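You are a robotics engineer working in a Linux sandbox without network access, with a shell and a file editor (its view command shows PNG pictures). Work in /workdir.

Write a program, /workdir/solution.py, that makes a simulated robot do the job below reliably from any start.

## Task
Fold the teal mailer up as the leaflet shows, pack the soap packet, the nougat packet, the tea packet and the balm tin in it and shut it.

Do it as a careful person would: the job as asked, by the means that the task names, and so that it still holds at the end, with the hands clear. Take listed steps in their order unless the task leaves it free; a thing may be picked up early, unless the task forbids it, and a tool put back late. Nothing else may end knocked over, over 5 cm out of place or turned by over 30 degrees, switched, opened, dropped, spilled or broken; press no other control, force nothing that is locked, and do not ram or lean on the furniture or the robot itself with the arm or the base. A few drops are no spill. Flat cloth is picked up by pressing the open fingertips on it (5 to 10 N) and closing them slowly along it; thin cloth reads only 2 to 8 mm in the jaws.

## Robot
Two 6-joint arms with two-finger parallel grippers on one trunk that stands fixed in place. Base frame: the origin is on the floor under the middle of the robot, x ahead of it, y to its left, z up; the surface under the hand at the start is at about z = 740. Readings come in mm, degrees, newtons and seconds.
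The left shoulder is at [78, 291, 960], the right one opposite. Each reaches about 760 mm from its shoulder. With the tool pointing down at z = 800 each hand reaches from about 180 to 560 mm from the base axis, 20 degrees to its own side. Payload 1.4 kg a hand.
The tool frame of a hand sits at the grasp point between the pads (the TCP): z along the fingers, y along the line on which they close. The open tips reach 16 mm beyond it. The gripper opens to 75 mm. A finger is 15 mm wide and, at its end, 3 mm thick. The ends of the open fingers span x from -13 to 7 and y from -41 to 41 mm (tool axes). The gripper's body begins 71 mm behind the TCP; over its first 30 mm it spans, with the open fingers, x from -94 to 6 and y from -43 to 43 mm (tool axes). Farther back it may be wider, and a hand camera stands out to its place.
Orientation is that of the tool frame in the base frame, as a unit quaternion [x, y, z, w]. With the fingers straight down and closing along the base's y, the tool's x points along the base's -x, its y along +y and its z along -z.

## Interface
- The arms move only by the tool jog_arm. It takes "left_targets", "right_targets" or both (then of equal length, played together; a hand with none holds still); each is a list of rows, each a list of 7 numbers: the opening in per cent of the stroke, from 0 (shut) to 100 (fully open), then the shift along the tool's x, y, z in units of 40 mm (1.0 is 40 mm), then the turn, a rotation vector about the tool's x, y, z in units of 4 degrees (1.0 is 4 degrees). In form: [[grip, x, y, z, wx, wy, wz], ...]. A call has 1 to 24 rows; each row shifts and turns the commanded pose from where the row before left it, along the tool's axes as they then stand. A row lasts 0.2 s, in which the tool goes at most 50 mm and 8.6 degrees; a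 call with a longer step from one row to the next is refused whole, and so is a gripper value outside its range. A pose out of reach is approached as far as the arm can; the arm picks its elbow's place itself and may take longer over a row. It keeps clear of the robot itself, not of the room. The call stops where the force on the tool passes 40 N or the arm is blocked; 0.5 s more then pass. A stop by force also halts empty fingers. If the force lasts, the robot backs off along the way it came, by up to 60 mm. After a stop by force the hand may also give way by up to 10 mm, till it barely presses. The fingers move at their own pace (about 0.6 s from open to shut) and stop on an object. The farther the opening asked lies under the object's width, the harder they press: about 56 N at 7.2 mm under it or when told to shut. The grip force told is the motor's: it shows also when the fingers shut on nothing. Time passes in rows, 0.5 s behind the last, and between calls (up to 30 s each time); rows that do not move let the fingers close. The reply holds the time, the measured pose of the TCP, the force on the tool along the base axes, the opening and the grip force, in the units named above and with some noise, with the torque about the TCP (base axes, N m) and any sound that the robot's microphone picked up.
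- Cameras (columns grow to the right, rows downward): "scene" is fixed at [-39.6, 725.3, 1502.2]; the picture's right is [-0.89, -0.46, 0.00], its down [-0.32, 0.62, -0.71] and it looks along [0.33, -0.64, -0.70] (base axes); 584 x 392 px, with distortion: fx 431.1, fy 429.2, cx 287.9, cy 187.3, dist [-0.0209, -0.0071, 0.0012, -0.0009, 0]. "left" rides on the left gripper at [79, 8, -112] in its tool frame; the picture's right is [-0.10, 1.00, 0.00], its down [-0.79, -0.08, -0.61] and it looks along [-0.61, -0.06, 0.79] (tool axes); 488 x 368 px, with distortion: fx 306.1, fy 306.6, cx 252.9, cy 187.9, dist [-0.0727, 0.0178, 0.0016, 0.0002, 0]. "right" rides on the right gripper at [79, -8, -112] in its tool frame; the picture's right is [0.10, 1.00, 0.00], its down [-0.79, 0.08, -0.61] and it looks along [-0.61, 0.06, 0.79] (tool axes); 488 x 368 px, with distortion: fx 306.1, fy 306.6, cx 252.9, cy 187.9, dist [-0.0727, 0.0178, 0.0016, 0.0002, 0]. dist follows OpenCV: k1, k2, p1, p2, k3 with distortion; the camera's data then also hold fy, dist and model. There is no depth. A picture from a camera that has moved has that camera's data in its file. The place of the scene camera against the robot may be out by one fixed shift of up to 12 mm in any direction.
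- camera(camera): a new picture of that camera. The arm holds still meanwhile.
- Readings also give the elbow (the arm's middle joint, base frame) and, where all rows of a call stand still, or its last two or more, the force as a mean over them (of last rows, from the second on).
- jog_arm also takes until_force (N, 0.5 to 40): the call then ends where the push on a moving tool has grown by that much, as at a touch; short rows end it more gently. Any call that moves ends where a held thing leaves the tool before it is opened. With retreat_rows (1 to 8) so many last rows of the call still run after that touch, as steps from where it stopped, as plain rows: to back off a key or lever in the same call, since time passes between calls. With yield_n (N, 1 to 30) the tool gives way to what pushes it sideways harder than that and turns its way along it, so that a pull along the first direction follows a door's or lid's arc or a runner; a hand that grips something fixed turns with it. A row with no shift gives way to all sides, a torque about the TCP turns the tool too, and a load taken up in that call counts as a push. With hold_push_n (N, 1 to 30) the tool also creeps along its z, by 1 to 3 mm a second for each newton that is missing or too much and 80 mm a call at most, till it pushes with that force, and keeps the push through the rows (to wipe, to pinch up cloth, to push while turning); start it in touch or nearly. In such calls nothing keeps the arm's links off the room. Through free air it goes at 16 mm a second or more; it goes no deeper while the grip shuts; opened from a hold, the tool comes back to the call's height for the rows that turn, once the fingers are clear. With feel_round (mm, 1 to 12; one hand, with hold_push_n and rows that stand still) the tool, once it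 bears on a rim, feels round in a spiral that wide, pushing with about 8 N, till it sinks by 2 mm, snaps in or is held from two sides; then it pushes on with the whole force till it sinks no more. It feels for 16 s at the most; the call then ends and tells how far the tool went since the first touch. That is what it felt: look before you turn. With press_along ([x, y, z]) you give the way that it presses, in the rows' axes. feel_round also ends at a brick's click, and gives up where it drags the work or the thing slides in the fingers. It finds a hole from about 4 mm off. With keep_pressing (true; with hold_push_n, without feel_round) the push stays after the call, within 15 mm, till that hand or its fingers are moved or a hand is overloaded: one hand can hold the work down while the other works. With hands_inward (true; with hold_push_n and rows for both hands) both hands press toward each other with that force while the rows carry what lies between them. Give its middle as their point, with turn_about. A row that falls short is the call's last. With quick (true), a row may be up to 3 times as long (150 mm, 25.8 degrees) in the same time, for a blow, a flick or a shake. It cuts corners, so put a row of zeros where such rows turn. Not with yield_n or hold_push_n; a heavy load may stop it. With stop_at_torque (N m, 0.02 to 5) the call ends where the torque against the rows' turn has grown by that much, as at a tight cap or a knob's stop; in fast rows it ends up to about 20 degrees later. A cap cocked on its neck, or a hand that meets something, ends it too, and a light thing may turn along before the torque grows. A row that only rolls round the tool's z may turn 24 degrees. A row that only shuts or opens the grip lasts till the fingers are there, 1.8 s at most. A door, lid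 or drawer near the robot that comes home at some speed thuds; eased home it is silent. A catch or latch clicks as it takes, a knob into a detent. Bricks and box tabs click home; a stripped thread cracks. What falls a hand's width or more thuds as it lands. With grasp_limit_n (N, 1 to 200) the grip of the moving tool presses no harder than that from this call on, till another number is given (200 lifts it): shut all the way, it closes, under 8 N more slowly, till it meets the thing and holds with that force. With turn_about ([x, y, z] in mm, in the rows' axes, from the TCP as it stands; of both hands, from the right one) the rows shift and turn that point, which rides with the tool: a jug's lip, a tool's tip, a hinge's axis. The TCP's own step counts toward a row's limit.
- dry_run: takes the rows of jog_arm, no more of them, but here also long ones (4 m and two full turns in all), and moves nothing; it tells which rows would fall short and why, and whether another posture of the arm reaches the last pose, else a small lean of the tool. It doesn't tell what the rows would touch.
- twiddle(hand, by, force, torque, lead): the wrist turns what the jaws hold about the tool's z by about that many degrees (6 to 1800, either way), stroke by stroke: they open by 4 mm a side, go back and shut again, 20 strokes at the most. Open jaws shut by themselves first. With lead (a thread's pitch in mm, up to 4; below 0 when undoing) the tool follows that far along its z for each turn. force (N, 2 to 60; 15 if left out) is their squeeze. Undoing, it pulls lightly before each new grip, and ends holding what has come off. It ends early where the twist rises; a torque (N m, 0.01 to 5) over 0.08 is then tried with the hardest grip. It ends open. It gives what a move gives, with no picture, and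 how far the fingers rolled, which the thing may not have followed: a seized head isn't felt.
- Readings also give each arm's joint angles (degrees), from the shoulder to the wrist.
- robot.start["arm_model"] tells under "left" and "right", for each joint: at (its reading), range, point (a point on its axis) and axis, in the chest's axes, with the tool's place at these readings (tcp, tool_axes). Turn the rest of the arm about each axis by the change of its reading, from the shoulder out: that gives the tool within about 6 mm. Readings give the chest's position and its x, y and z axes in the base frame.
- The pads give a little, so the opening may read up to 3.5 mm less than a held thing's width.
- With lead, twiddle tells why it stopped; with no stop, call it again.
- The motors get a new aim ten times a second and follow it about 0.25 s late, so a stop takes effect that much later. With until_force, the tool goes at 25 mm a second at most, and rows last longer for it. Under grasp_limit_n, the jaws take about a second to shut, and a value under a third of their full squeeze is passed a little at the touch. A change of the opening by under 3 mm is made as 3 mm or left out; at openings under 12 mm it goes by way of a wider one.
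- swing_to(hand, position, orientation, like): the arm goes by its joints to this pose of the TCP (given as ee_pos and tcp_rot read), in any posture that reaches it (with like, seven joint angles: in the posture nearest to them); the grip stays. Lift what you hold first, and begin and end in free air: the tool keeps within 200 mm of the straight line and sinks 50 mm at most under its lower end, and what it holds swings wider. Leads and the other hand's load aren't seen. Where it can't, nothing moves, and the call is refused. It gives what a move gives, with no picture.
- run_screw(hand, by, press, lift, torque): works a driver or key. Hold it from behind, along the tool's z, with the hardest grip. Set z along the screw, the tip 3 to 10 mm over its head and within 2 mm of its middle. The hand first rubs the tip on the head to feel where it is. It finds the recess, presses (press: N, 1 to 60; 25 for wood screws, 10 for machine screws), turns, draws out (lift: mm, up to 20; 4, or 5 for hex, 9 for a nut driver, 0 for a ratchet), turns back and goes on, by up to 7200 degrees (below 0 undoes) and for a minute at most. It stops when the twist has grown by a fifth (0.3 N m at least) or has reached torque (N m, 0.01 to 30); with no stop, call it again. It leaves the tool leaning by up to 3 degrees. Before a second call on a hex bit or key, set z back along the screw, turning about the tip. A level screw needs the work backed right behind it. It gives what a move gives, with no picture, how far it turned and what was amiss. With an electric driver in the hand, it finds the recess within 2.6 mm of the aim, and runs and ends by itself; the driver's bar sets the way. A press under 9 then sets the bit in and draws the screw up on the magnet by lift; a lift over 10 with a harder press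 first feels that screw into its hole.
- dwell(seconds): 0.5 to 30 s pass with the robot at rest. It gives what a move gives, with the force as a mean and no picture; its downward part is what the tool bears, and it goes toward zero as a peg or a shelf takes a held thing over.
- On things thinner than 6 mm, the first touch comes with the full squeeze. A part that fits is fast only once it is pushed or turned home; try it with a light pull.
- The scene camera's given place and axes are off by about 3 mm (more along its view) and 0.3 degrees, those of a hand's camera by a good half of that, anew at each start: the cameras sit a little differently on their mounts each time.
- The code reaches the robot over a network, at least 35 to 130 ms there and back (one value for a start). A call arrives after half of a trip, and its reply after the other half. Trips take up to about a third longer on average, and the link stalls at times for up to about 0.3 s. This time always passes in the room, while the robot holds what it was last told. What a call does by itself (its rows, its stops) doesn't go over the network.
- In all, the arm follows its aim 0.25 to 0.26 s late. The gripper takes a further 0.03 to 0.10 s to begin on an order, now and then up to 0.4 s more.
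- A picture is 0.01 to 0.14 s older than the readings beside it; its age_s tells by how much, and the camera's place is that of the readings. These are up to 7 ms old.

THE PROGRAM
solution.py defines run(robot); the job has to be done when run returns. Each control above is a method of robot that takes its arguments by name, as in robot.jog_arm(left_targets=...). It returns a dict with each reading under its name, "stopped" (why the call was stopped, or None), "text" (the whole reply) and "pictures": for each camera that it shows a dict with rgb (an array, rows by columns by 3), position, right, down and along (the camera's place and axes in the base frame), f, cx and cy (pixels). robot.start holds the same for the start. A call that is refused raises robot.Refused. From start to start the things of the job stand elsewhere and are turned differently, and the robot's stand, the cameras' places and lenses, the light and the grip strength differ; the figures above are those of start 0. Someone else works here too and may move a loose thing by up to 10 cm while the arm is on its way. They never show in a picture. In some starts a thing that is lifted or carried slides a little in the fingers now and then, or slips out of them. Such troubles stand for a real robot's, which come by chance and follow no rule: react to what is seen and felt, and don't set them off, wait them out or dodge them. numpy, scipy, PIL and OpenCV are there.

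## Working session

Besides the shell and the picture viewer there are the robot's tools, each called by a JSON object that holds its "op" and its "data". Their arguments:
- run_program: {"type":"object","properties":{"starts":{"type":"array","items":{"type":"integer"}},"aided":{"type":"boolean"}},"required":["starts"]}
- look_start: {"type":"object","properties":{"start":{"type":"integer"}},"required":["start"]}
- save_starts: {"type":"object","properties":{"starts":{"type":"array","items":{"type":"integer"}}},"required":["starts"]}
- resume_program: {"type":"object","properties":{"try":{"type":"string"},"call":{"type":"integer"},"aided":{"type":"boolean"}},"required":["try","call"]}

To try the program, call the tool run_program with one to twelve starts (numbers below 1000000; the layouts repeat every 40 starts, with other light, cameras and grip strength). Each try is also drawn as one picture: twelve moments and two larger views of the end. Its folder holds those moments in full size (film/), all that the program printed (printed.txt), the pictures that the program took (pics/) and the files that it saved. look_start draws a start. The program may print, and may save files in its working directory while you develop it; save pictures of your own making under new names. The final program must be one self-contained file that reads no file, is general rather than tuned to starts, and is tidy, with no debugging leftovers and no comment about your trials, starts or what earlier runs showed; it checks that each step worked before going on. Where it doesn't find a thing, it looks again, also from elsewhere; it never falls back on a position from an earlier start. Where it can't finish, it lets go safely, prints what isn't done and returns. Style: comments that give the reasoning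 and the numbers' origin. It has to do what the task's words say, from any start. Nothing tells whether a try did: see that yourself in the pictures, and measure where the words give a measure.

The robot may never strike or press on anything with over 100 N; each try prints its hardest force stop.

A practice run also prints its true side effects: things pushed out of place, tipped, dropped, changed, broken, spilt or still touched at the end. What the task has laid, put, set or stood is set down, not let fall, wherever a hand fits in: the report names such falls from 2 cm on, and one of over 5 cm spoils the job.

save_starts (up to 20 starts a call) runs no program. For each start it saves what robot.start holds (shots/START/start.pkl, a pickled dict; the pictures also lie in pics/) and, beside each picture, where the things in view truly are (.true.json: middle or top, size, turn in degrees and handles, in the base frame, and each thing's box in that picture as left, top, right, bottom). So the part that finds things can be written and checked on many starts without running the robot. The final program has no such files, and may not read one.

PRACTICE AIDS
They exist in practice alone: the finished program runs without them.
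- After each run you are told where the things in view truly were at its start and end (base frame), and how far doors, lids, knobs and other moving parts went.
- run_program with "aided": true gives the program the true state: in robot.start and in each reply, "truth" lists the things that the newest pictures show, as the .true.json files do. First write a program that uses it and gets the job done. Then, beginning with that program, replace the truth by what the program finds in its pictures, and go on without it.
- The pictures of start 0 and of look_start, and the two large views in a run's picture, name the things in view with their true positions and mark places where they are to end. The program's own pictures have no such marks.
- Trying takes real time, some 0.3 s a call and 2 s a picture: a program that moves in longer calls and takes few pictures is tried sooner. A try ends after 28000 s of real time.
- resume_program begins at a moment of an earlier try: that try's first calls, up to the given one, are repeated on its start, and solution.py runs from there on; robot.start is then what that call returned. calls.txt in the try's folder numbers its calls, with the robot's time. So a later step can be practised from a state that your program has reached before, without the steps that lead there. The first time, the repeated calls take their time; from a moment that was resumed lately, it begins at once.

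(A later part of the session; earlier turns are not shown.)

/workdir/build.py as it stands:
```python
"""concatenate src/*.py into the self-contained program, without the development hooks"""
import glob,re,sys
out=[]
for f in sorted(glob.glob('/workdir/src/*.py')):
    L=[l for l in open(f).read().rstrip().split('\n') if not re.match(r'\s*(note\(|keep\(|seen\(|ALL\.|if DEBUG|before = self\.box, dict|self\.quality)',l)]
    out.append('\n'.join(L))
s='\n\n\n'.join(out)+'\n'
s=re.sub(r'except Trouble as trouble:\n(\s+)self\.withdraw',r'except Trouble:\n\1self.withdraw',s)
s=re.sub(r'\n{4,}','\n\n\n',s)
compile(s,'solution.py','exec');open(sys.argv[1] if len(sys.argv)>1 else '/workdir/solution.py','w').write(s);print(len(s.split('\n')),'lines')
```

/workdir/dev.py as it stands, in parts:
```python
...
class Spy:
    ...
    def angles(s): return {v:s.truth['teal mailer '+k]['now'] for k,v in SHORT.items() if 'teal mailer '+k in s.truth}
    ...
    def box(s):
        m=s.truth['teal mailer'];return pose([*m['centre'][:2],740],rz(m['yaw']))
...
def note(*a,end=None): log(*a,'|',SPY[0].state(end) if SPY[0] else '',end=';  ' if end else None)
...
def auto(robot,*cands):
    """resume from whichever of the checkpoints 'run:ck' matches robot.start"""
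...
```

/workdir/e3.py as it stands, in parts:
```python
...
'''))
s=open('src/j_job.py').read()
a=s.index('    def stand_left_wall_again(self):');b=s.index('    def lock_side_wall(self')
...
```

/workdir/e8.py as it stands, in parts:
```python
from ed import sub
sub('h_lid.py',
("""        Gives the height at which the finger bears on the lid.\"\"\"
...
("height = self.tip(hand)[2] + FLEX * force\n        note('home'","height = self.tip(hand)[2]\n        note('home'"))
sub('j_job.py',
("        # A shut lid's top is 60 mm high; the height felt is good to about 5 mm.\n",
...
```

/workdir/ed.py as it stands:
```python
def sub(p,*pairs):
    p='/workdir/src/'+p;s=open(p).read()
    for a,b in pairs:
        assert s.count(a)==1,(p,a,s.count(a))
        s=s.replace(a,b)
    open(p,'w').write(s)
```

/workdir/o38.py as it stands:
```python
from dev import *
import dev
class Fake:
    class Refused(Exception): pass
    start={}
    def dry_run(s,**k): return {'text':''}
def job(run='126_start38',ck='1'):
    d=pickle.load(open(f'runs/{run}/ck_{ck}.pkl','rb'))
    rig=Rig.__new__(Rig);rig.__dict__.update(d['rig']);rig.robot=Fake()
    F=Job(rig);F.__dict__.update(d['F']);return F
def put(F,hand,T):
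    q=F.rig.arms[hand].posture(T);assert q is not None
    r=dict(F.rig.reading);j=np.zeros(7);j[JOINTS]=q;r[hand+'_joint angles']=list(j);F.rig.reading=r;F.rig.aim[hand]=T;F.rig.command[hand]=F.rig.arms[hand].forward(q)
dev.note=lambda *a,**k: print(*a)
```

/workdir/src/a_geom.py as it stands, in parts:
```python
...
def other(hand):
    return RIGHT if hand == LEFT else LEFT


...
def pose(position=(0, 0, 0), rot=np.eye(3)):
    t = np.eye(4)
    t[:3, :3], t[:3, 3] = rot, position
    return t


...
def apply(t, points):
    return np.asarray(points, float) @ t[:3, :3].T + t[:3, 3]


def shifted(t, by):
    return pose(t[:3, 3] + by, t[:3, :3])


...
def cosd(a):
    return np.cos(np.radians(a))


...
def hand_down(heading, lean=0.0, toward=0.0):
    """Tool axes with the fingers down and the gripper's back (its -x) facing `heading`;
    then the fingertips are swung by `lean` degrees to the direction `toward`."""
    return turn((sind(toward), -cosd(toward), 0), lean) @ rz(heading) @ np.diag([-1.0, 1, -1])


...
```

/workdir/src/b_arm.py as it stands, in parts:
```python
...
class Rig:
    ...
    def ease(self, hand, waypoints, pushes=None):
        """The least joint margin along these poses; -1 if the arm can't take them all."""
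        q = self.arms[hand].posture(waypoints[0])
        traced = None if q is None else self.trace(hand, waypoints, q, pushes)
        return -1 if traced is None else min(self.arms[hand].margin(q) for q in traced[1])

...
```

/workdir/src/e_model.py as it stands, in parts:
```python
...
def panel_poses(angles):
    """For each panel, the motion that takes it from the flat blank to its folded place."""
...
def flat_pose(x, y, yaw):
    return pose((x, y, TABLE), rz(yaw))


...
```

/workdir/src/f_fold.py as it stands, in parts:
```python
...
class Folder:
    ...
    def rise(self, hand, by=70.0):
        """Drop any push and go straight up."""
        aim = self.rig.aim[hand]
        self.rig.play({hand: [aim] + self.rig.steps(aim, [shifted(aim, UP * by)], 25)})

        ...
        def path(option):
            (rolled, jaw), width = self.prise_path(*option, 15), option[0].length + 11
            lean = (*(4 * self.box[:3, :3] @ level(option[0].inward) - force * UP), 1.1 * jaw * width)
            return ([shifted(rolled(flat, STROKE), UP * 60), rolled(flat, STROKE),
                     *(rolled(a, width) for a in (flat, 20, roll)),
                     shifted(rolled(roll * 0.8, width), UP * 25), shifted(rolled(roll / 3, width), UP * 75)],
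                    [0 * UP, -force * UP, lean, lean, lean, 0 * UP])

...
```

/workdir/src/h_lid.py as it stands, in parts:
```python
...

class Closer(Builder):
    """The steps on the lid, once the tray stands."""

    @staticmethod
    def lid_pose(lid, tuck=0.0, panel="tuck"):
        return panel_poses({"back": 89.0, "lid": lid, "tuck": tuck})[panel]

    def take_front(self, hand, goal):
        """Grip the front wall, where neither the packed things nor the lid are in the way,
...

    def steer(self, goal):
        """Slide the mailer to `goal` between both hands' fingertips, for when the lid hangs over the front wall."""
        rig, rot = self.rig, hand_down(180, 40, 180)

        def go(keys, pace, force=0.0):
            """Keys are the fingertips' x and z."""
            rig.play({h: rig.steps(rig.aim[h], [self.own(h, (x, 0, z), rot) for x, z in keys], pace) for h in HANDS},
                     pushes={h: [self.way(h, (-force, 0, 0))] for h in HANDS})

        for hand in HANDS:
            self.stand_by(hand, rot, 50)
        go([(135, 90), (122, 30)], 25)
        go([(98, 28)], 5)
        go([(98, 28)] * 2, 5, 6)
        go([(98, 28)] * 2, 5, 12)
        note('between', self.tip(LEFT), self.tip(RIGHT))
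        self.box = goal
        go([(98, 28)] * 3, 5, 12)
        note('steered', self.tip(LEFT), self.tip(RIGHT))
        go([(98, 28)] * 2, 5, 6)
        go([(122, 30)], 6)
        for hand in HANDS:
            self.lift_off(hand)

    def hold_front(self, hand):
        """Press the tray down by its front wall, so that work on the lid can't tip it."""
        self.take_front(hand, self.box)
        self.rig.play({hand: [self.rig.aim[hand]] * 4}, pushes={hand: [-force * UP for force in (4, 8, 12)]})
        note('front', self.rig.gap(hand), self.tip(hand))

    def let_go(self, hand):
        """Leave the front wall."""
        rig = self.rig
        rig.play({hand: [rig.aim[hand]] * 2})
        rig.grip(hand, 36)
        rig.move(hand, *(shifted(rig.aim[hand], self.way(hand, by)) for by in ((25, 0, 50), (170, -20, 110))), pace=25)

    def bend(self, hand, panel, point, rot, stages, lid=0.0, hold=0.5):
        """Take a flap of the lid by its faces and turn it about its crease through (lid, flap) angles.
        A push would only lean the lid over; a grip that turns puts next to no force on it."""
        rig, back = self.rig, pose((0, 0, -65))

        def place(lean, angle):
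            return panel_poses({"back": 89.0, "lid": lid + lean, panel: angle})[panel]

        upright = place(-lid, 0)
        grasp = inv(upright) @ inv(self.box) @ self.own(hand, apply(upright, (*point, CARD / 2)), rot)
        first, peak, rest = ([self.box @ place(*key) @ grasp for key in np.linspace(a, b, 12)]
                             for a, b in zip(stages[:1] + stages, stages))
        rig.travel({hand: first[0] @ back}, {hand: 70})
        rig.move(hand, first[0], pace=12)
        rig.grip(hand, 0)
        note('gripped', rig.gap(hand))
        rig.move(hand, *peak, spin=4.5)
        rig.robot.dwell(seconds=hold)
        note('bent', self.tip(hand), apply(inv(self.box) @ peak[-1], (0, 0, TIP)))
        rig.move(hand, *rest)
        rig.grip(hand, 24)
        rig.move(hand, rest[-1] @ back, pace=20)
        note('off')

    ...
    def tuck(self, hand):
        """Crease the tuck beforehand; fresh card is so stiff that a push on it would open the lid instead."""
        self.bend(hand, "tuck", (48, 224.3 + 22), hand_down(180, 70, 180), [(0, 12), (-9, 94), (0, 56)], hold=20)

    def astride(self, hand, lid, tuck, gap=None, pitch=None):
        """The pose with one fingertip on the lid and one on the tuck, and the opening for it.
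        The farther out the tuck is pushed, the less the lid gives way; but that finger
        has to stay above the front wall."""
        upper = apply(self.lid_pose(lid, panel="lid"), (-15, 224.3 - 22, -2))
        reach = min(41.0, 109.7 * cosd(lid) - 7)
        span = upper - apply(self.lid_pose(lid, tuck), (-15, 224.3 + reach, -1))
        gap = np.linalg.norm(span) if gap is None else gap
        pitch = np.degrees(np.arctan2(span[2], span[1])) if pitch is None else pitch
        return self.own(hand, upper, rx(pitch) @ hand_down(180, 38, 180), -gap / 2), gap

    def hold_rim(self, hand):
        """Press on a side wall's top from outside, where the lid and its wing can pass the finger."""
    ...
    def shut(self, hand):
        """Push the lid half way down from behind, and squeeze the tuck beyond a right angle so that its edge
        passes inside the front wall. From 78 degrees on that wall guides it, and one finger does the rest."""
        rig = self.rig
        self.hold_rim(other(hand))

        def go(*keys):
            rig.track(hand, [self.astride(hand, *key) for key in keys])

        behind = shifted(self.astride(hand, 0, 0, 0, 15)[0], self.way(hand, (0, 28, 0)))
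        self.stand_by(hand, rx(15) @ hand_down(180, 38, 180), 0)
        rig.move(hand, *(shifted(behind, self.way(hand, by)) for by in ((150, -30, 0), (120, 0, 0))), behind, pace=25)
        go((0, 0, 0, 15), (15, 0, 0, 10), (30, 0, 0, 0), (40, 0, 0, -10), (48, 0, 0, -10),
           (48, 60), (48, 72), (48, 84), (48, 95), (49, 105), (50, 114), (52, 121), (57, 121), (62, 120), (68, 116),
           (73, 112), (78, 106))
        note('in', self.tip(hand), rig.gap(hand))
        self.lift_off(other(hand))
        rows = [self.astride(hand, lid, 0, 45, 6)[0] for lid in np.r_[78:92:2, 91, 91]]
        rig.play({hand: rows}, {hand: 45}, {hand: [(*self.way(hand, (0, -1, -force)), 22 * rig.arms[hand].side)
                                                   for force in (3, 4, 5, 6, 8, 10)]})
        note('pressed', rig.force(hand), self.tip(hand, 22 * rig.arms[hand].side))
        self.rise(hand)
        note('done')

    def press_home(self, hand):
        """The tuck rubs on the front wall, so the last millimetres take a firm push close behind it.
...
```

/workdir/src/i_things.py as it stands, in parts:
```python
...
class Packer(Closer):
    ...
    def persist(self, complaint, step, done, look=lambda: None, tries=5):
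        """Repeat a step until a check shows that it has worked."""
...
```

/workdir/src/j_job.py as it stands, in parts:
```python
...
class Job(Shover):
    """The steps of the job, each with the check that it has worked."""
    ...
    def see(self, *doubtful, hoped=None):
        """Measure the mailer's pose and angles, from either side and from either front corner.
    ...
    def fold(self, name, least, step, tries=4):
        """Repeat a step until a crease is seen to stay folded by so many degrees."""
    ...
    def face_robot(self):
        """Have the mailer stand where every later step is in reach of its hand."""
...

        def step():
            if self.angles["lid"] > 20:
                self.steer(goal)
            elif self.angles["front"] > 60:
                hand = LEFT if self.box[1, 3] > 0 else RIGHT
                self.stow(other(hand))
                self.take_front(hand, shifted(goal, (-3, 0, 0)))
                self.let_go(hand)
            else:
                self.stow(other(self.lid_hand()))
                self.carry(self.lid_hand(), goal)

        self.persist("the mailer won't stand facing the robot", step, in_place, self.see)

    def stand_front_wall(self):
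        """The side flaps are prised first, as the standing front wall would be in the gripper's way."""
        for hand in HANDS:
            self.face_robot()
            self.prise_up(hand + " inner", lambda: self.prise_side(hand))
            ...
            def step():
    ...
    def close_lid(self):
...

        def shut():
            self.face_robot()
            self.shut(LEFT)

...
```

```bash
cd /workdir && python - <<'E'
from ed import sub
s=open('src/h_lid.py').read()
a=s.index('    def steer');b=s.index('    def hold_front')
open('src/h_lid.py','w').write(s[:a]+s[b:])
sub('h_lid.py',
('''        """Crease the tuck beforehand; fresh card is so stiff that a push on it would open the lid instead."""
        self.bend(hand, "tuck", (48, 224.3 + 22), hand_down(180, 70, 180), [(0, 12), (-9, 94), (0, 56)], hold=20)
''','''        """Crease the tuck beforehand; fresh card is so stiff that a push on it would move the lid instead.
        So would a lid that hangs half open after a miss, which is therefore bent back while the tuck is held."""
        stages = [(0, 12), (-9, 94), (0, 56)]
        if self.angles["lid"] > AJAR:
            stages = [(self.angles["lid"], self.angles["tuck"]), (-7, 114), (26, 76)]
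        self.bend(hand, "tuck", (48, 224.3 + 22), hand_down(180, 70, 180), stages, hold=20)
'''),
('''        self.hold_rim(other(hand))

''','''        self.hold_rim(other(hand))
        if self.angles["lid"] > AJAR:
            self.tuck(hand)

'''),
('''        self.rise(hand)
        note('done')''','''        self.rise(hand, 105)        # clear of the lid even if it springs up again
        self.angles["lid"] = 89.0
        note('done')'''),
('''        self.rise(hand)
        note('off')
        return height''','''        self.rise(hand, 105)
        note('off')
        return height'''),
('''class Closer(Builder):''','''AJAR = 20.0     # degrees from upright beyond which the lid hangs over the tray


class Closer(Builder):'''),
('stages, lid=0.0, hold=0.5)','stages, hold=0.5)'),
('def place(lean, angle)','def place(lid, angle)'),('"lid": lid + lean,','"lid": lid,'),('place(-lid, 0)','place(0, 0)'))
s=open('src/j_job.py').read()
a=s.index('        def shut():')
s=s[:a]+'''        def step():
            heights.append(np.inf)
            # A lid springs back to about 50 degrees unless its tuck is inside the front wall.
            if self.angles["lid"] > 68:
                heights.append(self.press_home(LEFT))
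                return
            if self.angles["lid"] < AJAR:
                self.face_robot()
            self.shut(LEFT)

        if self.angles["lid"] < AJAR:
            self.fold("tuck", 50, bend_tuck)
        heights = [np.inf]
        # A shut lid's top is 60 mm high, and a tip that presses reads some millimetres lower than it is, as the
        # arm gives. So a reading of 60 or more means that the lid stands proud.
        self.persist("the lid won't stay shut", step, lambda: heights[-1] < 60 and self.angles["lid"] > 85,
                     lambda: self.see("lid"), tries=7)
'''
open('src/j_job.py','w').write(s)
sub('j_job.py',('''            if self.angles["lid"] > 20:
                self.steer(goal)
            elif self.angles["front"] > 60:''','''            if self.angles["front"] > 60:'''))
E
cat > t64.py <<'E'
from o38 import *
F=job('143_start225','12');rig=F.rig
def place(lid,a): return panel_poses({"back": 89.0, "lid": lid, 'tuck': a})['tuck']
for yaw in(-96,-90,-84):
  for x in(430,450,470,485):
    F.box=flat_pose(x,0,yaw);up=place(0,0)
    g=inv(up)@inv(F.box)@F.own(LEFT,apply(up,(48,246.3,CARD/2)),hand_down(180,70,180))
    print(yaw,x,[round(rig.ease(LEFT,[F.box@place(*k)@g@pose((0,0,b))])) for k,b in(((52,45),-65),((52,45),0),((52,78),0),((-9,94),0),((-7,114),0),((26,76),0),((26,76),-65))])
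E
python t64.py
cat > solution.py <<'E'
import sys;sys.path.insert(0,'/workdir')
import dev
from dev import *
@guarded
def run(robot):
    F,k=auto(robot,'143_start225:12');rig=F.rig
    F.hold_front(RIGHT);F.tuck(LEFT);F.let_go(RIGHT);F.angles['tuck']=58;F.see('tuck')
    real=Job.astride
    def off(s,*a,**k):
        T,g=real(s,*a,**k);return shifted(T,s.way(LEFT,(0,-25 if len(a)<4 else 0,0))),g
    Job.astride=off
    F.shut(LEFT)
    Job.astride=real
    F.see('lid')
    dev.DEBUG=True
    F.close_lid()
E
```

```text
-96 430 [-1, -1, -1, 11, -1, -1, -1]
-96 450 [-1, -1, -1, 15, -1, -1, -1]
-96 470 [-1, -1, -1, 18, -1, -1, -1]
-96 485 [-1, -1, -1, 21, -1, -1, -1]
-90 430 [-1, -1, -1, 7, -1, -1, -1]
-90 450 [-1, -1, -1, 10, -1, -1, -1]
-90 470 [-1, -1, -1, 14, -1, -1, -1]
-90 485 [-1, -1, -1, 16, -1, -1, -1]
-84 430 [-1, -1, -1, 3, -1, -1, -1]
-84 450 [-1, -1, -1, 7, -1, -1, -1]
-84 470 [-1, -1, -1, 10, -1, -1, -1]
-84 485 [-1, -1, -1, 12, -1, -1, -1]
```

```bash
cd /workdir && cat > t64.py <<'E'
from o38 import *
F=job('143_start225','12');rig=F.rig
def place(lid,a): return panel_poses({"back": 89.0, "lid": lid, 'tuck': a})['tuck']
for x in(440,470):
  F.box=flat_pose(x,0,-90);up=place(0,0)
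  for head in(180,0):
    for lean in(0,20,35,50,70,85,100):
      g=inv(up)@inv(F.box)@F.own(LEFT,apply(up,(48,246.3,CARD/2)),hand_down(head,lean,180))
      print(x,head,lean,[round(rig.ease(LEFT,[F.box@place(*k)@g@pose((0,0,b))])) for k,b in(((52,45),-65),((52,45),0),((52,78),0),((-9,94),0),((-7,114),0),((26,76),0),((26,76),-65))])
E
python t64.py
```

```text
440 180 0 [-1, -1, -1, 23, -1, -1, -1]
440 180 20 [-1, -1, -1, 12, -1, -1, -1]
440 180 35 [-1, -1, -1, 7, -1, -1, -1]
440 180 50 [-1, -1, -1, 6, -1, -1, -1]
440 180 70 [-1, -1, -1, 9, -1, -1, -1]
440 180 85 [-1, -1, -1, 13, -1, -1, -1]
440 180 100 [-1, -1, -1, -1, -1, -1, -1]
440 0 0 [-1, -1, -1, 12, -1, -1, -1]
440 0 20 [-1, -1, -1, 7, -1, -1, -1]
440 0 35 [-1, -1, -1, 8, -1, -1, -1]
440 0 50 [-1, -1, -1, 13, -1, -1, -1]
440 0 70 [-1, -1, -1, 21, -1, -1, -1]
440 0 85 [-1, -1, -1, 12, 12, 7, -1]
440 0 100 [-1, -1, 6, -1, 1, 0, -1]
470 180 0 [-1, -1, -1, 26, -1, -1, -1]
470 180 20 [-1, -1, -1, 16, -1, -1, -1]
470 180 35 [-1, -1, -1, 11, -1, -1, -1]
470 180 50 [-1, -1, -1, 10, -1, -1, -1]
470 180 70 [-1, -1, -1, 14, -1, -1, -1]
470 180 85 [-1, -1, -1, 14, 5, -1, -1]
470 180 100 [-1, -1, -1, -1, -1, -1, -1]
470 0 0 [-1, -1, -1, 15, -1, -1, -1]
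470 0 20 [-1, -1, -1, 12, -1, -1, -1]
470 0 35 [-1, -1, -1, 13, -1, -1, -1]
470 0 50 [-1, -1, -1, 18, -1, -1, -1]
470 0 70 [-1, -1, -1, 25, 6, -1, -1]
470 0 85 [-1, 3, -1, 11, 11, 12, -1]
470 0 100 [-1, -1, 5, -1, -1, -1, -1]
```

```bash
cd /workdir && python - <<'E'
from ed import sub
sub('h_lid.py',
('''            stages = [(self.angles["lid"], self.angles["tuck"]), (-7, 114), (26, 76)]
''','''            # The wrist can't turn the jaws as far as the tuck then points, but they straighten it as they close.
            lid = self.angles["lid"] + 4
            stages = [(lid, 70 - lid), (-9, 94), (20, 58)]
'''))
E
cat > t64.py <<'E'
from o38 import *
F=job('143_start225','12');rig=F.rig
def place(lid,a): return panel_poses({"back": 89.0, "lid": lid, 'tuck': a})['tuck']
for yaw in(-96,-90,-84):
  for x in(428,450,470,485):
    F.box=flat_pose(x,0,yaw);up=place(0,0)
    g=inv(up)@inv(F.box)@F.own(LEFT,apply(up,(48,246.3,CARD/2)),hand_down(180,70,180))
    print(yaw,x,[round(rig.ease(LEFT,[F.box@place(*k)@g@pose((0,0,b))])) for k,b in(((57,13),-65),((57,13),0),((57,3),-65),((57,3),0),((-9,94),0),((20,58),0),((20,58),-65),((20,50),-65))])
E
python t64.py
```

```text
-96 428 [11, -1, 16, 18, 11, 11, 14, 17]
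-96 450 [16, 6, 17, 23, 15, 15, 17, 17]
-96 470 [16, 10, 17, 27, 18, 18, 17, 17]
-96 485 [16, 13, 16, 27, 21, 20, 16, 17]
-90 428 [-1, -1, 8, 9, 7, 5, 4, 18]
-90 450 [-1, -1, 13, 14, 10, 9, 8, 23]
-90 470 [3, -1, 18, 18, 14, 13, 11, 25]
-90 485 [7, 6, 22, 20, 16, 15, 14, 24]
-84 428 [-1, -1, -1, 3, 3, -1, -1, 12]
-84 450 [-1, -1, 8, 7, 7, 5, -1, 15]
-84 470 [-1, -1, 12, 11, 10, 8, 4, 18]
-84 485 [-1, -1, 15, 14, 12, 11, 7, 20]
```

```bash
cd /workdir && python - <<'E'
from ed import sub
sub('h_lid.py',('self.angles["lid"] + 4','self.angles["lid"] + 5'),('[(lid, 70 - lid), (-9, 94), (20, 58)]','[(lid, 60 - lid), (-9, 94), (18, 54)]'))
E
```

```text
(no output)
```

{"op": "resume_program", "data": {"try": "143_start225", "call": 893, "aided": true}}

```text
start 225: the program ran to its end; ended at 1714 s after 151 calls; force stops 0; side effects: none; picture: runs/153_start225/film.png
truly, at the start (base frame, mm): teal mailer middle [437.0, 52.0, 741.0], turned -15.0 degrees; soap packet middle [254.0, 246.0, 751.0], turned -168.0 degrees; teal mailer inside top [438.0, 56.0, 743.0], turned -15.0 degrees; nougat packet middle [321.0, 430.0, 750.0], turned -16.0 degrees; tea packet middle [368.0, -147.0, 751.0], turned -84.0 degrees; balm tin middle [336.0, -445.0, 751.0], turned 170.0 degrees; teal mailer left front ear middle [300.0, 1.0, 741.0], turned to -0.0 degrees (shut 90.0, open 0.0); teal mailer front wall middle [415.0, -30.0, 741.0], turned to 0.0 degrees (shut 90.0, open 0.0); teal mailer left back ear middle [342.0, 164.0, 741.0], turned to 0.0 degrees (shut 90.0, open 0.0); teal mailer left wall top middle [282.0, 93.0, 741.0], turned to 0.0 degrees (shut 90.0, open 0.0); teal mailer left outer wall middle [313.0, 85.0, 741.0], turned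 to -0.0 degrees (shut 90.0, open 0.0); teal mailer left inner wall middle [251.0, 101.0, 741.0], turned to 0.0 degrees (shut 90.0, open 0.0); teal mailer left lid wing middle [375.0, 245.0, 741.0], turned to 0.0 degrees (shut 90.0, open 0.0); teal mailer back wall middle [458.0, 135.0, 741.0], turned to -0.0 degrees (shut 90.0, open 0.0); teal mailer right front ear middle [531.0, -59.0, 741.0], turned to -0.0 degrees (shut 90.0, open 0.0); teal mailer lid middle [480.0, 216.0, 741.0], turned to -0.0 degrees (shut 90.0, open 0.0)
truly, at the end (base frame, mm): teal mailer right wall top middle [460.0, -92.0, 799.0], turned to 94.2 degrees (shut 90.0, open 0.0); teal mailer left wall top middle [458.0, 99.0, 800.0], turned to 86.6 degrees (shut 90.0, open 0.0); teal mailer right outer wall middle [460.0, -95.0, 771.0], turned to 89.5 degrees (shut 90.0, open 0.0); teal mailer right lid wing middle [460.0, -79.0, 776.0], turned to 102.2 degrees (shut 90.0, open 0.0); teal mailer right inner wall middle [460.0, -88.0, 771.0], turned to 85.1 degrees (shut 90.0, open 0.0); teal mailer left outer wall middle [458.0, 102.0, 771.0], turned to 89.5 degrees (shut 90.0, open 0.0); teal mailer left lid wing middle [459.0, 86.0, 776.0], turned to 102.1 degrees (shut 90.0, open 0.0); teal mailer left inner wall middle [459.0, 95.0, 771.0], turned to 92.6 degrees (shut 90.0, open 0.0); teal mailer front wall middle [402.0, 3.0, 770.0], turned to 89.1 degrees (shut 90.0, open 0.0); teal mailer tuck flap middle [405.0, 3.0, 769.0], turned to 88.4 degrees (shut 90.0, open 0.0); teal mailer lid middle [459.0, 3.0, 797.0], turned to 91.1 degrees (shut 90.0, open 0.0); teal mailer back wall middle [515.0, 4.0, 771.0], turned to 91.3 degrees (shut 90.0, open 0.0)
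truly, parts that move: teal mailer left front ear turns from 90 (shut) to 0 (open) degrees: -0 at the start, -0 to 89.5 on the way, 89.5 at the end; teal mailer front wall turns from 90 (shut) to 0 (open) degrees: 0 at the start, 0 to 90.7 on the way, 89.1 at the end; teal mailer left back ear turns from 90 (shut) to 0 (open) degrees: 0 at the start, 0 to 0 on the way, 0 at the end; teal mailer left wall top turns from 90 (shut) to 0 (open) degrees: 0 at the start, 0 to 86.7 on the way, 86.6 at the end; teal mailer left outer wall turns from 90 (shut) to 0 (open) degrees: -0 at the start, -0 to 89.5 on the way, 89.5 at the end; teal mailer left inner wall turns from 90 (shut) to 0 (open) degrees: 0 at the start, 0 to 92.6 on the way, 92.6 at the end; teal mailer left lid wing turns from 90 (shut) to 0 (open) degrees: 0 at the start, 0 to 102.4 on the way, 102.1 at the end; teal mailer back wall turns from 90 (shut) to 0 (open) degrees: -0 at the start, -0 to 91.3 on the way, 91.3 at the end
```

```bash
cd /workdir; cut -c1-200 runs/153_start225/log.txt | grep -v "off axis\|^    \[" | sed 's/lead \[[^]]*\] | //' | tail -n +8 | head -90
```

```text
rim0 [92.5 -6.7 56.3] [-0.9 -0.8 10.2] | #927 
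rim [94.6 -9.  50.9] [-0.2  0.8 26. ] | #928 
in [ 15.2 -61.6  75.6] 27.6 | #955 B=91 lid=78
pressed [-2.2  2.1 12.9] [ 11.3 -39.   64.1] | #958 F=91 lid=87 T=39
done | #959 lid=51 T=46
SEE [455.  -6.] -90.7 err 4 -10 -1.3 lid~56 0.74 | #969 
rim0 [93.8 -6.4 56.2] [-3.7 -0.3  9.7] | #974 
rim [96.3 -7.9 51.5] [-1.   0.7 25.1] | #975 
gripped 2.1 | #978 B=89 lid=53 T=12 x=453 y=3
bent [-48.   50.3 167.9] [-48.   54.6 170. ] | #980 B=88 lid=-6 T=93 yaw=-91
off | #983 B=90 lid=15 T=54
t -2 -1 2 | ;  #986 
t -3 -1 0 | ;  #987 
t -3 -1 -6 | B=90 lid=26;  t -1 1 -1 | ;  #989 
t 0 3 -1 | B=91 lid=38;  #990 
t -2 0 3 | lid=46;  #991 
t 6 0 1 | lid=48;  t 4 0 -2 | lid=46;  t 2 -1 0 | T=58;  #994 
t 2 1 2 | T=69;  #995 
t 3 0 1 | lid=48 T=78;  #996 
t 3 2 1 | lid=50 T=86;  #997 
t 4 3 2 | B=90 lid=53 T=95;  t 3 3 2 | ;  #999 
t -3 3 -4 | B=89 lid=51 T=111;  t -3 2 -3 | ;  t -1 1 -2 | lid=47;  #1002 
t 0 0 -1 | lid=50 T=116;  #1003 
t 1 1 0 | lid=56;  #1004 
t 0 1 1 | lid=61;  #1005 
t -3 0 -4 | lid=64;  t -3 0 -4 | ;  t -2 0 -2 | ;  #1008 
   #1009 stopped: stopped in row 3 (left hand): the held thing left the tool; the commanded pose is now the measured one
t 0 -2 3 | F=90 lid=73 T=103 x=458;  #1012 
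t -3 -5 4 | lid=78 T=99;  t -2 -4 3 | ;  t 0 -5 3 | ;  t 1 -3 2 | ;  #1016 
in [ 12.3 -40.3  73.2] 26.2 | #1016 
pressed [-0.5  0.7 10.6] [  9.6 -37.3  61.9] | #1019 F=89 lid=88 T=92
done | #1020 
SEE [463.  -8.] -91.0 err 4 -11 -1.4  0.88 | #1030 
home [ -2.9 -39.   54.2] [-0.3  0.7 20.4] 54.2 | #1033 B=91 lid=91 T=88
off | #1034 
SEE [463.  -7.] -91.0 err 4 -10 -1.4  0.88 | #1044 
wall 497
```

```bash
cd /workdir && python - <<'E'
from ed import sub
sub('h_lid.py',('109.7 * cosd(lid) - 7)','109.7 * cosd(lid) - 15)'),
('''has to stay above the front wall."""''','''has to stay well above the front wall, or it would shove the box away."""'''),
('''(48, 95), (49, 105), (50, 114), (52, 121), (57, 121), (62, 120), (68, 116),
           (73, 112), (78, 106))''','''(48, 95), (49, 106), (51, 117), (56, 118), (62, 118), (68, 116), (73, 112),
           (78, 106))'''))
E
cat > solution.py <<'E'
import sys;sys.path.insert(0,'/workdir')
import dev
from dev import *
@guarded
def run(robot):
    F,k=auto(robot,'143_start225:12');rig=F.rig
    F.hold_front(RIGHT);F.tuck(LEFT);F.let_go(RIGHT);F.angles['tuck']=58;F.see('tuck')
    real=Job.astride
    def off(s,*a,**k):
        T,g=real(s,*a,**k);return shifted(T,s.way(LEFT,(0,-7,-4))),g
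    Job.astride=off
    dev.DEBUG=True
    F.shut(LEFT)
E
```

```text
(no output)
```

{"op": "resume_program", "data": {"try": "143_start225", "call": 893, "aided": true}}

```text
start 225: the program ran to its end; ended at 1587 s after 74 calls; force stops 0; side effects: none; picture: runs/154_start225/film.png
truly, at the start (base frame, mm): teal mailer middle [437.0, 52.0, 741.0], turned -15.0 degrees; soap packet middle [254.0, 246.0, 751.0], turned -168.0 degrees; teal mailer inside top [438.0, 56.0, 743.0], turned -15.0 degrees; nougat packet middle [321.0, 430.0, 750.0], turned -16.0 degrees; tea packet middle [368.0, -147.0, 751.0], turned -84.0 degrees; balm tin middle [336.0, -445.0, 751.0], turned 170.0 degrees; teal mailer left front ear middle [300.0, 1.0, 741.0], turned to -0.0 degrees (shut 90.0, open 0.0); teal mailer front wall middle [415.0, -30.0, 741.0], turned to 0.0 degrees (shut 90.0, open 0.0); teal mailer left back ear middle [342.0, 164.0, 741.0], turned to 0.0 degrees (shut 90.0, open 0.0); teal mailer left wall top middle [282.0, 93.0, 741.0], turned to 0.0 degrees (shut 90.0, open 0.0); teal mailer left outer wall middle [313.0, 85.0, 741.0], turned to -0.0 degrees (shut 90.0, open 0.0); teal mailer left inner wall middle [251.0, 101.0, 741.0], turned to 0.0 degrees (shut 90.0, open 0.0); teal mailer left lid wing middle [375.0, 245.0, 741.0], turned to 0.0 degrees (shut 90.0, open 0.0); teal mailer back wall middle [458.0, 135.0, 741.0], turned to -0.0 degrees (shut 90.0, open 0.0); teal mailer right front ear middle [531.0, -59.0, 741.0], turned to -0.0 degrees (shut 90.0, open 0.0); teal mailer lid middle [480.0, 216.0, 741.0], turned to -0.0 degrees (shut 90.0, open 0.0)
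truly, at the end (base frame, mm): teal mailer middle [449.0, 6.0, 741.0], turned -89.0 degrees; soap packet middle [483.0, 41.0, 754.0], turned 91.0 degrees; teal mailer inside top [453.0, 6.0, 743.0], turned -89.0 degrees; nougat packet middle [489.0, -34.0, 753.0], turned -88.0 degrees; tea packet middle [443.0, -30.0, 754.0], turned -90.0 degrees; balm tin middle [436.0, 45.0, 754.0], turned -161.0 degrees; teal mailer lid middle [449.0, 6.0, 799.0], turned to 89.2 degrees (shut 90.0, open 0.0); teal mailer tuck flap middle [395.0, 5.0, 773.0], turned to 90.4 degrees (shut 90.0, open 0.0); teal mailer front wall middle [392.0, 5.0, 770.0], turned to 89.1 degrees (shut 90.0, open 0.0); teal mailer right wall top middle [451.0, -89.0, 799.0], turned to 93.4 degrees (shut 90.0, open 0.0); teal mailer left wall top middle [447.0, 102.0, 800.0], turned to 86.6 degrees (shut 90.0, open 0.0); teal mailer right lid wing middle [450.0, -76.0, 778.0], turned to 103.7 degrees (shut 90.0, open 0.0); teal mailer left lid wing middle [447.0, 89.0, 778.0], turned to 102.2 degrees (shut 90.0, open 0.0); teal mailer right inner wall middle [451.0, -85.0, 771.0], turned to 85.9 degrees (shut 90.0, open 0.0); teal mailer right outer wall middle [451.0, -92.0, 771.0], turned to 89.5 degrees (shut 90.0, open 0.0); teal mailer left inner wall middle [447.0, 98.0, 771.0], turned to 92.6 degrees (shut 90.0, open 0.0)
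truly, parts that move: teal mailer left front ear turns from 90 (shut) to 0 (open) degrees: -0 at the start, -0 to 89.5 on the way, 89.5 at the end; teal mailer front wall turns from 90 (shut) to 0 (open) degrees: 0 at the start, 0 to 90 on the way, 89.1 at the end; teal mailer left back ear turns from 90 (shut) to 0 (open) degrees: 0 at the start, 0 to 0 on the way, 0 at the end; teal mailer left wall top turns from 90 (shut) to 0 (open) degrees: 0 at the start, 0 to 86.7 on the way, 86.6 at the end; teal mailer left outer wall turns from 90 (shut) to 0 (open) degrees: -0 at the start, -0 to 89.5 on the way, 89.5 at the end; teal mailer left inner wall turns from 90 (shut) to 0 (open) degrees: 0 at the start, 0 to 92.6 on the way, 92.6 at the end; teal mailer left lid wing turns from 90 (shut) to 0 (open) degrees: 0 at the start, 0 to 102.4 on the way, 102.2 at the end; teal mailer back wall turns from 90 (shut) to 0 (open) degrees: -0 at the start, -0 to 91.3 on the way, 90.9 at the end
```

```bash
cd /workdir; cut -c1-200 runs/154_start225/log.txt | grep -v "off axis\|^    \[" | sed 's/lead \[[^]]*\] | //' | tail -n +14 | head -90
```

```text
t -1 0 0 | lid=48;  #940 
t 5 0 3 | lid=51;  t 4 -1 0 | lid=49;  #942 
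t 5 1 2 | lid=52 T=64;  t 3 -1 0 | ;  #944 
t 4 1 2 | T=76;  #945 
t 3 1 2 | T=86;  #946 
t 2 1 1 | T=97;  #947 
t -2 2 -4 | B=90 lid=49 T=114;  t -3 2 -4 | ;  t -3 2 -3 | T=115;  #950 
t -2 2 -3 | lid=54;  #951 
t -1 2 -4 | B=91 lid=59;  t -1 1 -2 | ;  #953 
t 2 1 5 | lid=72 T=108;  t 2 1 3 | ;  #955 
   #956 stopped: stopped in row 3 (left hand): the held thing left the tool; the commanded pose is now the measured one
t -2 -4 2 | lid=75 T=102 x=452;  t -1 -5 3 | ;  t 1 -6 4 | lid=77 T=100;  t 0 -3 3 | ;  #962 
t -1 3 -2 | ;  #963 
in [ 18.1 -45.4  78. ] 24.5 | #963 
pressed [-0.3  0.5 11.8] [ 10.6 -43.9  59.6] | #966 F=89 lid=90 T=90 x=448 y=7
done | #967 
wall 254
```

```bash
cd /workdir && python build.py && python lint.py && wc -l solution.py && cp solution.py bak/solution_155.py && cp -r src bak/src_155 && grep -n "def set_tabs" -A22 solution.py && grep -n "def close_lid" -A30 solution.py && grep -n "note(\|DEBUG\|seen(" solution.py
```

```text
2527 lines
unused ['run']
twice []
2526 solution.py
2392:    def set_tabs(self, hand, patience):
2393-        """Draw a folded wall's tabs down until they click. If `patience` draws don't do it, a long wall may lean
2394-        out, so that its ear props the top up. The other hand then draws both upright, and the pinch keeps them so."""
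2395-        rig, holder, clicks, leave = self.rig, other(hand), self.rig.clicks, self.lift_off
2396-        for draws, squeeze in enumerate((4, 4, 4, 8, 4, 12, 8)):
2397-            self.pinch_lightly(hand, squeeze)
2398-            if draws == patience and holder + " outer" not in self.fixed:
2399-                self.lift_off(holder)
2400-                self.take_lid(holder)
2401-                self.leave_lid(holder)
2402-                self.angles["front"] = 86.0
2403-                self.hold_front(holder)
2404-                leave = self.let_go
2405-            self.draw_tabs(hand, squeeze)
2406-            if rig.clicks > clicks:
2407-                break
2408-        self.leave_wall(hand)
2409-        self.seat(hand)
2410-        leave(holder)
2411-        self.lift_off(hand)
2412-
2413-    def lock_side_wall(self, hand):
2414-        """Fold an inner wall down until its tabs hold, which shows in the outer wall staying upright."""
2471:    def close_lid(self):
2472-        def bend_tuck():
2473-            self.face_robot()
2474-            self.hold_front(RIGHT)
2475-            self.tuck(LEFT)
2476-            self.let_go(RIGHT)
2477-
2478-        def step():
2479-            heights.append(np.inf)
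2480-            # A lid springs back to about 50 degrees unless its tuck is inside the front wall.
2481-            if self.angles["lid"] > 68:
2482-                heights.append(self.press_home(LEFT))
2483-                return
2484-            if self.angles["lid"] < AJAR:
2485-                self.face_robot()
2486-            self.shut(LEFT)
2487-
2488-        if self.angles["lid"] < AJAR:
2489-            self.fold("tuck", 50, bend_tuck)
2490-        heights = [np.inf]
2491-        # A shut lid's top is 60 mm high, and a tip that presses reads some millimetres lower than it is, as the
2492-        # arm gives. So a reading of 60 or more means that the lid stands proud.
2493-        self.persist("the lid won't stay shut", step, lambda: heights[-1] < 60 and self.angles["lid"] > 85,
2494-                     lambda: self.see("lid"), tries=7)
2495-
2496-
2497-def run(robot):
2498-    """Do the job; if a step can't be done, let go and tell what is left."""
2499-    job = Job(Rig(robot))
2500-    steps = [("find the mailer", job.calibrate),
2501-             ("move the things out of the way", job.clear_table),
```

{"op": "run_program", "data": {"starts": [200,201,202,203,204,205,206,207,208,209,210,211]}}

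```text
start 200: the program ran to its end; ended at 181 s after 105 calls; force stops 0; side effects: none; picture: runs/155_start200/film.png
truly, at the start (base frame, mm): teal mailer middle [308.0, 36.0, 741.0], turned -134.0 degrees; soap packet middle [346.0, 397.0, 751.0], turned -120.0 degrees; teal mailer inside top [311.0, 33.0, 743.0], turned -134.0 degrees; nougat packet middle [340.0, 476.0, 750.0], turned -24.0 degrees; tea packet middle [282.0, -228.0, 751.0], turned -160.0 degrees; balm tin middle [329.0, -405.0, 751.0], turned 84.0 degrees; teal mailer left front ear middle [330.0, 180.0, 741.0], turned to -0.0 degrees (shut 90.0, open 0.0); teal mailer right back ear middle [286.0, -109.0, 741.0], turned to 0.0 degrees (shut 90.0, open 0.0); teal mailer right lid wing middle [357.0, -160.0, 741.0], turned to 0.0 degrees (shut 90.0, open 0.0); teal mailer left outer wall middle [397.0, 128.0, 741.0], turned to -0.0 degrees (shut 90.0, open 0.0); teal mailer left wall top middle [419.0, 151.0, 741.0], turned to 0.0 degrees (shut 90.0, open 0.0); teal mailer back wall middle [370.0, -24.0, 741.0], turned to -0.0 degrees (shut 90.0, open 0.0); teal mailer left inner wall middle [441.0, 174.0, 741.0], turned to 0.0 degrees (shut 90.0, open 0.0); teal mailer lid middle [431.0, -82.0, 741.0], turned to -0.0 degrees (shut 90.0, open 0.0); teal mailer right outer wall middle [220.0, -57.0, 741.0], turned to -0.0 degrees (shut 90.0, open 0.0); teal mailer right wall top middle [198.0, -80.0, 741.0], turned to 0.0 degrees (shut 90.0, open 0.0)
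truly, at the end (base frame, mm): teal mailer middle [308.0, 36.0, 741.0], turned -134.0 degrees; soap packet middle [346.0, 397.0, 751.0], turned -120.0 degrees; teal mailer inside top [311.0, 33.0, 743.0], turned -134.0 degrees; nougat packet middle [340.0, 476.0, 750.0], turned -24.0 degrees; tea packet middle [282.0, -228.0, 751.0], turned -160.0 degrees; balm tin middle [329.0, -405.0, 751.0], turned 84.0 degrees; teal mailer left front ear middle [330.0, 180.0, 741.0], turned to -0.0 degrees (shut 90.0, open 0.0); teal mailer right lid wing middle [357.0, -160.0, 741.0], turned to 0.0 degrees (shut 90.0, open 0.0); teal mailer left inner wall middle [441.0, 174.0, 741.0], turned to 0.0 degrees (shut 90.0, open 0.0); teal mailer left wall top middle [419.0, 151.0, 741.0], turned to 0.0 degrees (shut 90.0, open 0.0); teal mailer left outer wall middle [397.0, 128.0, 741.0], turned to -0.0 degrees (shut 90.0, open 0.0); teal mailer right back ear middle [286.0, -109.0, 741.0], turned to 0.0 degrees (shut 90.0, open 0.0); teal mailer front wall middle [247.0, 94.0, 741.0], turned to 0.0 degrees (shut 90.0, open 0.0); teal mailer tuck flap middle [489.0, -137.0, 741.0], turned to -0.0 degrees (shut 90.0, open 0.0); teal mailer lid middle [431.0, -82.0, 741.0], turned to -0.0 degrees (shut 90.0, open 0.0); teal mailer right inner wall middle [176.0, -103.0, 741.0], turned to 0.0 degrees (shut 90.0, open 0.0)
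truly, parts that move: teal mailer left front ear turns from 90 (shut) to 0 (open) degrees: -0 at the start, -0 to -0 on the way, -0 at the end; teal mailer right back ear turns from 90 (shut) to 0 (open) degrees: 0 at the start, 0 to 0 on the way, 0 at the end; teal mailer right lid wing turns from 90 (shut) to 0 (open) degrees: 0 at the start, 0 to 0 on the way, 0 at the end; teal mailer left outer wall turns from 90 (shut) to 0 (open) degrees: -0 at the start, -0 to -0 on the way, -0 at the end; teal mailer left wall top turns from 90 (shut) to 0 (open) degrees: 0 at the start, 0 to 0 on the way, 0 at the end; teal mailer back wall turns from 90 (shut) to 0 (open) degrees: -0 at the start, -0 to -0 on the way, -0 at the end; teal mailer left inner wall turns from 90 (shut) to 0 (open) degrees: 0 at the start, 0 to 0 on the way, 0 at the end; teal mailer lid turns from 90 (shut) to 0 (open) degrees: -0 at the start, -0 to -0 on the way, -0 at the end
Stopped because the right arm can't reach where it has to go. Not done: move the things out of the way, lay the blank ready, measure it again, stand the back wall up, stand the front wall up, fold the ears in, stand the outer side walls up, lock the inner walls, pack the four things, fold the lid's wings, shut the lid.

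start 201: the program ran to its end; ended at 1708 s after 1017 calls; force stops 0; side effects: none; picture: runs/155_start201/film.png
truly, at the start (base frame, mm): teal mailer middle [455.0, -31.0, 741.0], turned -176.0 degrees; soap packet middle [672.0, 163.0, 751.0], turned 48.0 degrees; teal mailer inside top [455.0, -35.0, 743.0], turned -176.0 degrees; nougat packet middle [485.0, 163.0, 750.0], turned 162.0 degrees; tea packet middle [357.0, -493.0, 751.0], turned -107.0 degrees; balm tin middle [510.0, -445.0, 751.0], turned -77.0 degrees; teal mailer tuck flap middle [470.0, -280.0, 741.0], turned to -0.0 degrees (shut 90.0, open 0.0); teal mailer right lid wing middle [358.0, -207.0, 741.0], turned to 0.0 degrees (shut 90.0, open 0.0)
truly, at the end (base frame, mm): teal mailer right wall top middle [433.0, -93.0, 799.0], turned to 93.8 degrees (shut 90.0, open 0.0); teal mailer left wall top middle [451.0, 96.0, 800.0], turned to 89.0 degrees (shut 90.0, open 0.0); teal mailer right outer wall middle [433.0, -97.0, 771.0], turned to 89.5 degrees (shut 90.0, open 0.0); teal mailer right lid wing middle [435.0, -81.0, 776.0], turned to 102.2 degrees (shut 90.0, open 0.0); teal mailer right inner wall middle [434.0, -89.0, 771.0], turned to 85.5 degrees (shut 90.0, open 0.0); teal mailer left outer wall middle [451.0, 100.0, 771.0], turned to 89.5 degrees (shut 90.0, open 0.0); teal mailer left lid wing middle [451.0, 84.0, 776.0], turned to 102.3 degrees (shut 90.0, open 0.0); teal mailer left inner wall middle [451.0, 93.0, 771.0], turned to 90.3 degrees (shut 90.0, open 0.0); teal mailer front wall middle [386.0, 7.0, 770.0], turned to 89.4 degrees (shut 90.0, open 0.0); teal mailer lid middle [443.0, 1.0, 797.0], turned to 91.5 degrees (shut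 90.0, open 0.0); teal mailer tuck flap middle [389.0, 7.0, 769.0], turned to 88.1 degrees (shut 90.0, open 0.0); teal mailer back wall middle [498.0, -4.0, 771.0], turned to 91.0 degrees (shut 90.0, open 0.0)
truly, parts that move: teal mailer tuck flap turns from 90 (shut) to 0 (open) degrees: -0 at the start, -0 to 115.9 on the way, 88.1 at the end; teal mailer right lid wing turns from 90 (shut) to 0 (open) degrees: 0 at the start, 0 to 172 on the way, 102.2 at the end; teal mailer lid turns from 90 (shut) to 0 (open) degrees: -0 at the start, -6.3 to 91.5 on the way, 91.5 at the end; teal mailer right back ear turns from 90 (shut) to 0 (open) degrees: 0 at the start, -18.2 to 131.7 on the way, 89.5 at the end; teal mailer back wall turns from 90 (shut) to 0 (open) degrees: -0 at the start, -0.1 to 142.8 on the way, 91 at the end; teal mailer left lid wing turns from 90 (shut) to 0 (open) degrees: 0 at the start, 0 to 172 on the way, 102.3 at the end; teal mailer front wall turns from 90 (shut) to 0 (open) degrees: 0 at the start, 0 to 137.7 on the way, 89.4 at the end; teal mailer right outer wall turns from 90 (shut) to 0 (open) degrees: -0 at the start, -0.1 to 90.4 on the way, 89.5 at the end
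The mailer is folded, packed and shut.

start 202: the program ran to its end; ended at 1990 s after 1197 calls; force stops 0; side effects: none; picture: runs/155_start202/film.png
truly, at the start (base frame, mm): teal mailer middle [465.0, -70.0, 741.0], turned -57.0 degrees; soap packet middle [334.0, 243.0, 751.0], turned -74.0 degrees; teal mailer inside top [468.0, -68.0, 743.0], turned -57.0 degrees; nougat packet middle [462.0, 351.0, 750.0], turned 20.0 degrees; tea packet middle [510.0, -453.0, 751.0], turned -39.0 degrees; balm tin middle [419.0, -382.0, 751.0], turned -88.0 degrees; teal mailer left inner wall middle [360.0, 90.0, 741.0], turned to 0.0 degrees (shut 90.0, open 0.0); teal mailer left wall top middle [377.0, 64.0, 741.0], turned to 0.0 degrees (shut 90.0, open 0.0); teal mailer left outer wall middle [395.0, 37.0, 741.0], turned to -0.0 degrees (shut 90.0, open 0.0); teal mailer left front ear middle [329.0, -16.0, 741.0], turned to -0.0 degrees (shut 90.0, open 0.0); teal mailer left back ear middle [470.0, 76.0, 741.0], turned to 0.0 degrees (shut 90.0, open 0.0); teal mailer front wall middle [394.0, -117.0, 741.0], turned to 0.0 degrees (shut 90.0, open 0.0); teal mailer right front ear middle [460.0, -216.0, 741.0], turned to -0.0 degrees (shut 90.0, open 0.0); teal mailer left lid wing middle [548.0, 114.0, 741.0], turned to 0.0 degrees (shut 90.0, open 0.0); teal mailer back wall middle [537.0, -23.0, 741.0], turned to -0.0 degrees (shut 90.0, open 0.0); teal mailer right outer wall middle [535.0, -177.0, 741.0], turned to -0.0 degrees (shut 90.0, open 0.0)
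truly, at the end (base frame, mm): teal mailer right wall top middle [480.0, -99.0, 799.0], turned to 94.0 degrees (shut 90.0, open 0.0); teal mailer left wall top middle [492.0, 91.0, 800.0], turned to 82.8 degrees (shut 90.0, open 0.0); teal mailer right outer wall middle [480.0, -103.0, 771.0], turned to 89.5 degrees (shut 90.0, open 0.0); teal mailer right lid wing middle [481.0, -85.0, 778.0], turned to 105.5 degrees (shut 90.0, open 0.0); teal mailer left lid wing middle [491.0, 78.0, 778.0], turned to 102.1 degrees (shut 90.0, open 0.0); teal mailer left outer wall middle [492.0, 94.0, 771.0], turned to 89.6 degrees (shut 90.0, open 0.0); teal mailer right inner wall middle [481.0, -95.0, 771.0], turned to 85.2 degrees (shut 90.0, open 0.0); teal mailer left inner wall middle [491.0, 87.0, 772.0], turned to 96.5 degrees (shut 90.0, open 0.0); teal mailer front wall middle [429.0, -1.0, 770.0], turned to 89.1 degrees (shut 90.0, open 0.0); teal mailer tuck flap middle [432.0, -1.0, 772.0], turned to 89.8 degrees (shut 90.0, open 0.0); teal mailer lid middle [486.0, -4.0, 798.0], turned to 89.8 degrees (shut 90.0, open 0.0); teal mailer back wall middle [542.0, -8.0, 771.0], turned to 91.3 degrees (shut 90.0, open 0.0)
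truly, parts that move: teal mailer left inner wall turns from 90 (shut) to 0 (open) degrees: 0 at the start, 0 to 110 on the way, 96.5 at the end; teal mailer left wall top turns from 90 (shut) to 0 (open) degrees: 0 at the start, -0.8 to 97.8 on the way, 82.8 at the end; teal mailer left outer wall turns from 90 (shut) to 0 (open) degrees: -0 at the start, -0.1 to 90 on the way, 89.6 at the end; teal mailer left front ear turns from 90 (shut) to 0 (open) degrees: -0 at the start, -18.2 to 137.9 on the way, 89.5 at the end; teal mailer left back ear turns from 90 (shut) to 0 (open) degrees: 0 at the start, -4.4 to 161.4 on the way, 89.5 at the end; teal mailer front wall turns from 90 (shut) to 0 (open) degrees: 0 at the start, -0.1 to 142.8 on the way, 89.1 at the end; teal mailer right front ear turns from 90 (shut) to 0 (open) degrees: -0 at the start, -18.2 to 139.3 on the way, 89.5 at the end; teal mailer left lid wing turns from 90 (shut) to 0 (open) degrees: 0 at the start, -1.5 to 172 on the way, 102.1 at the end
The mailer is folded, packed and shut.

start 203: the program ran to its end; ended at 1759 s after 1088 calls; force stops 0; side effects: none; picture: runs/155_start203/film.png
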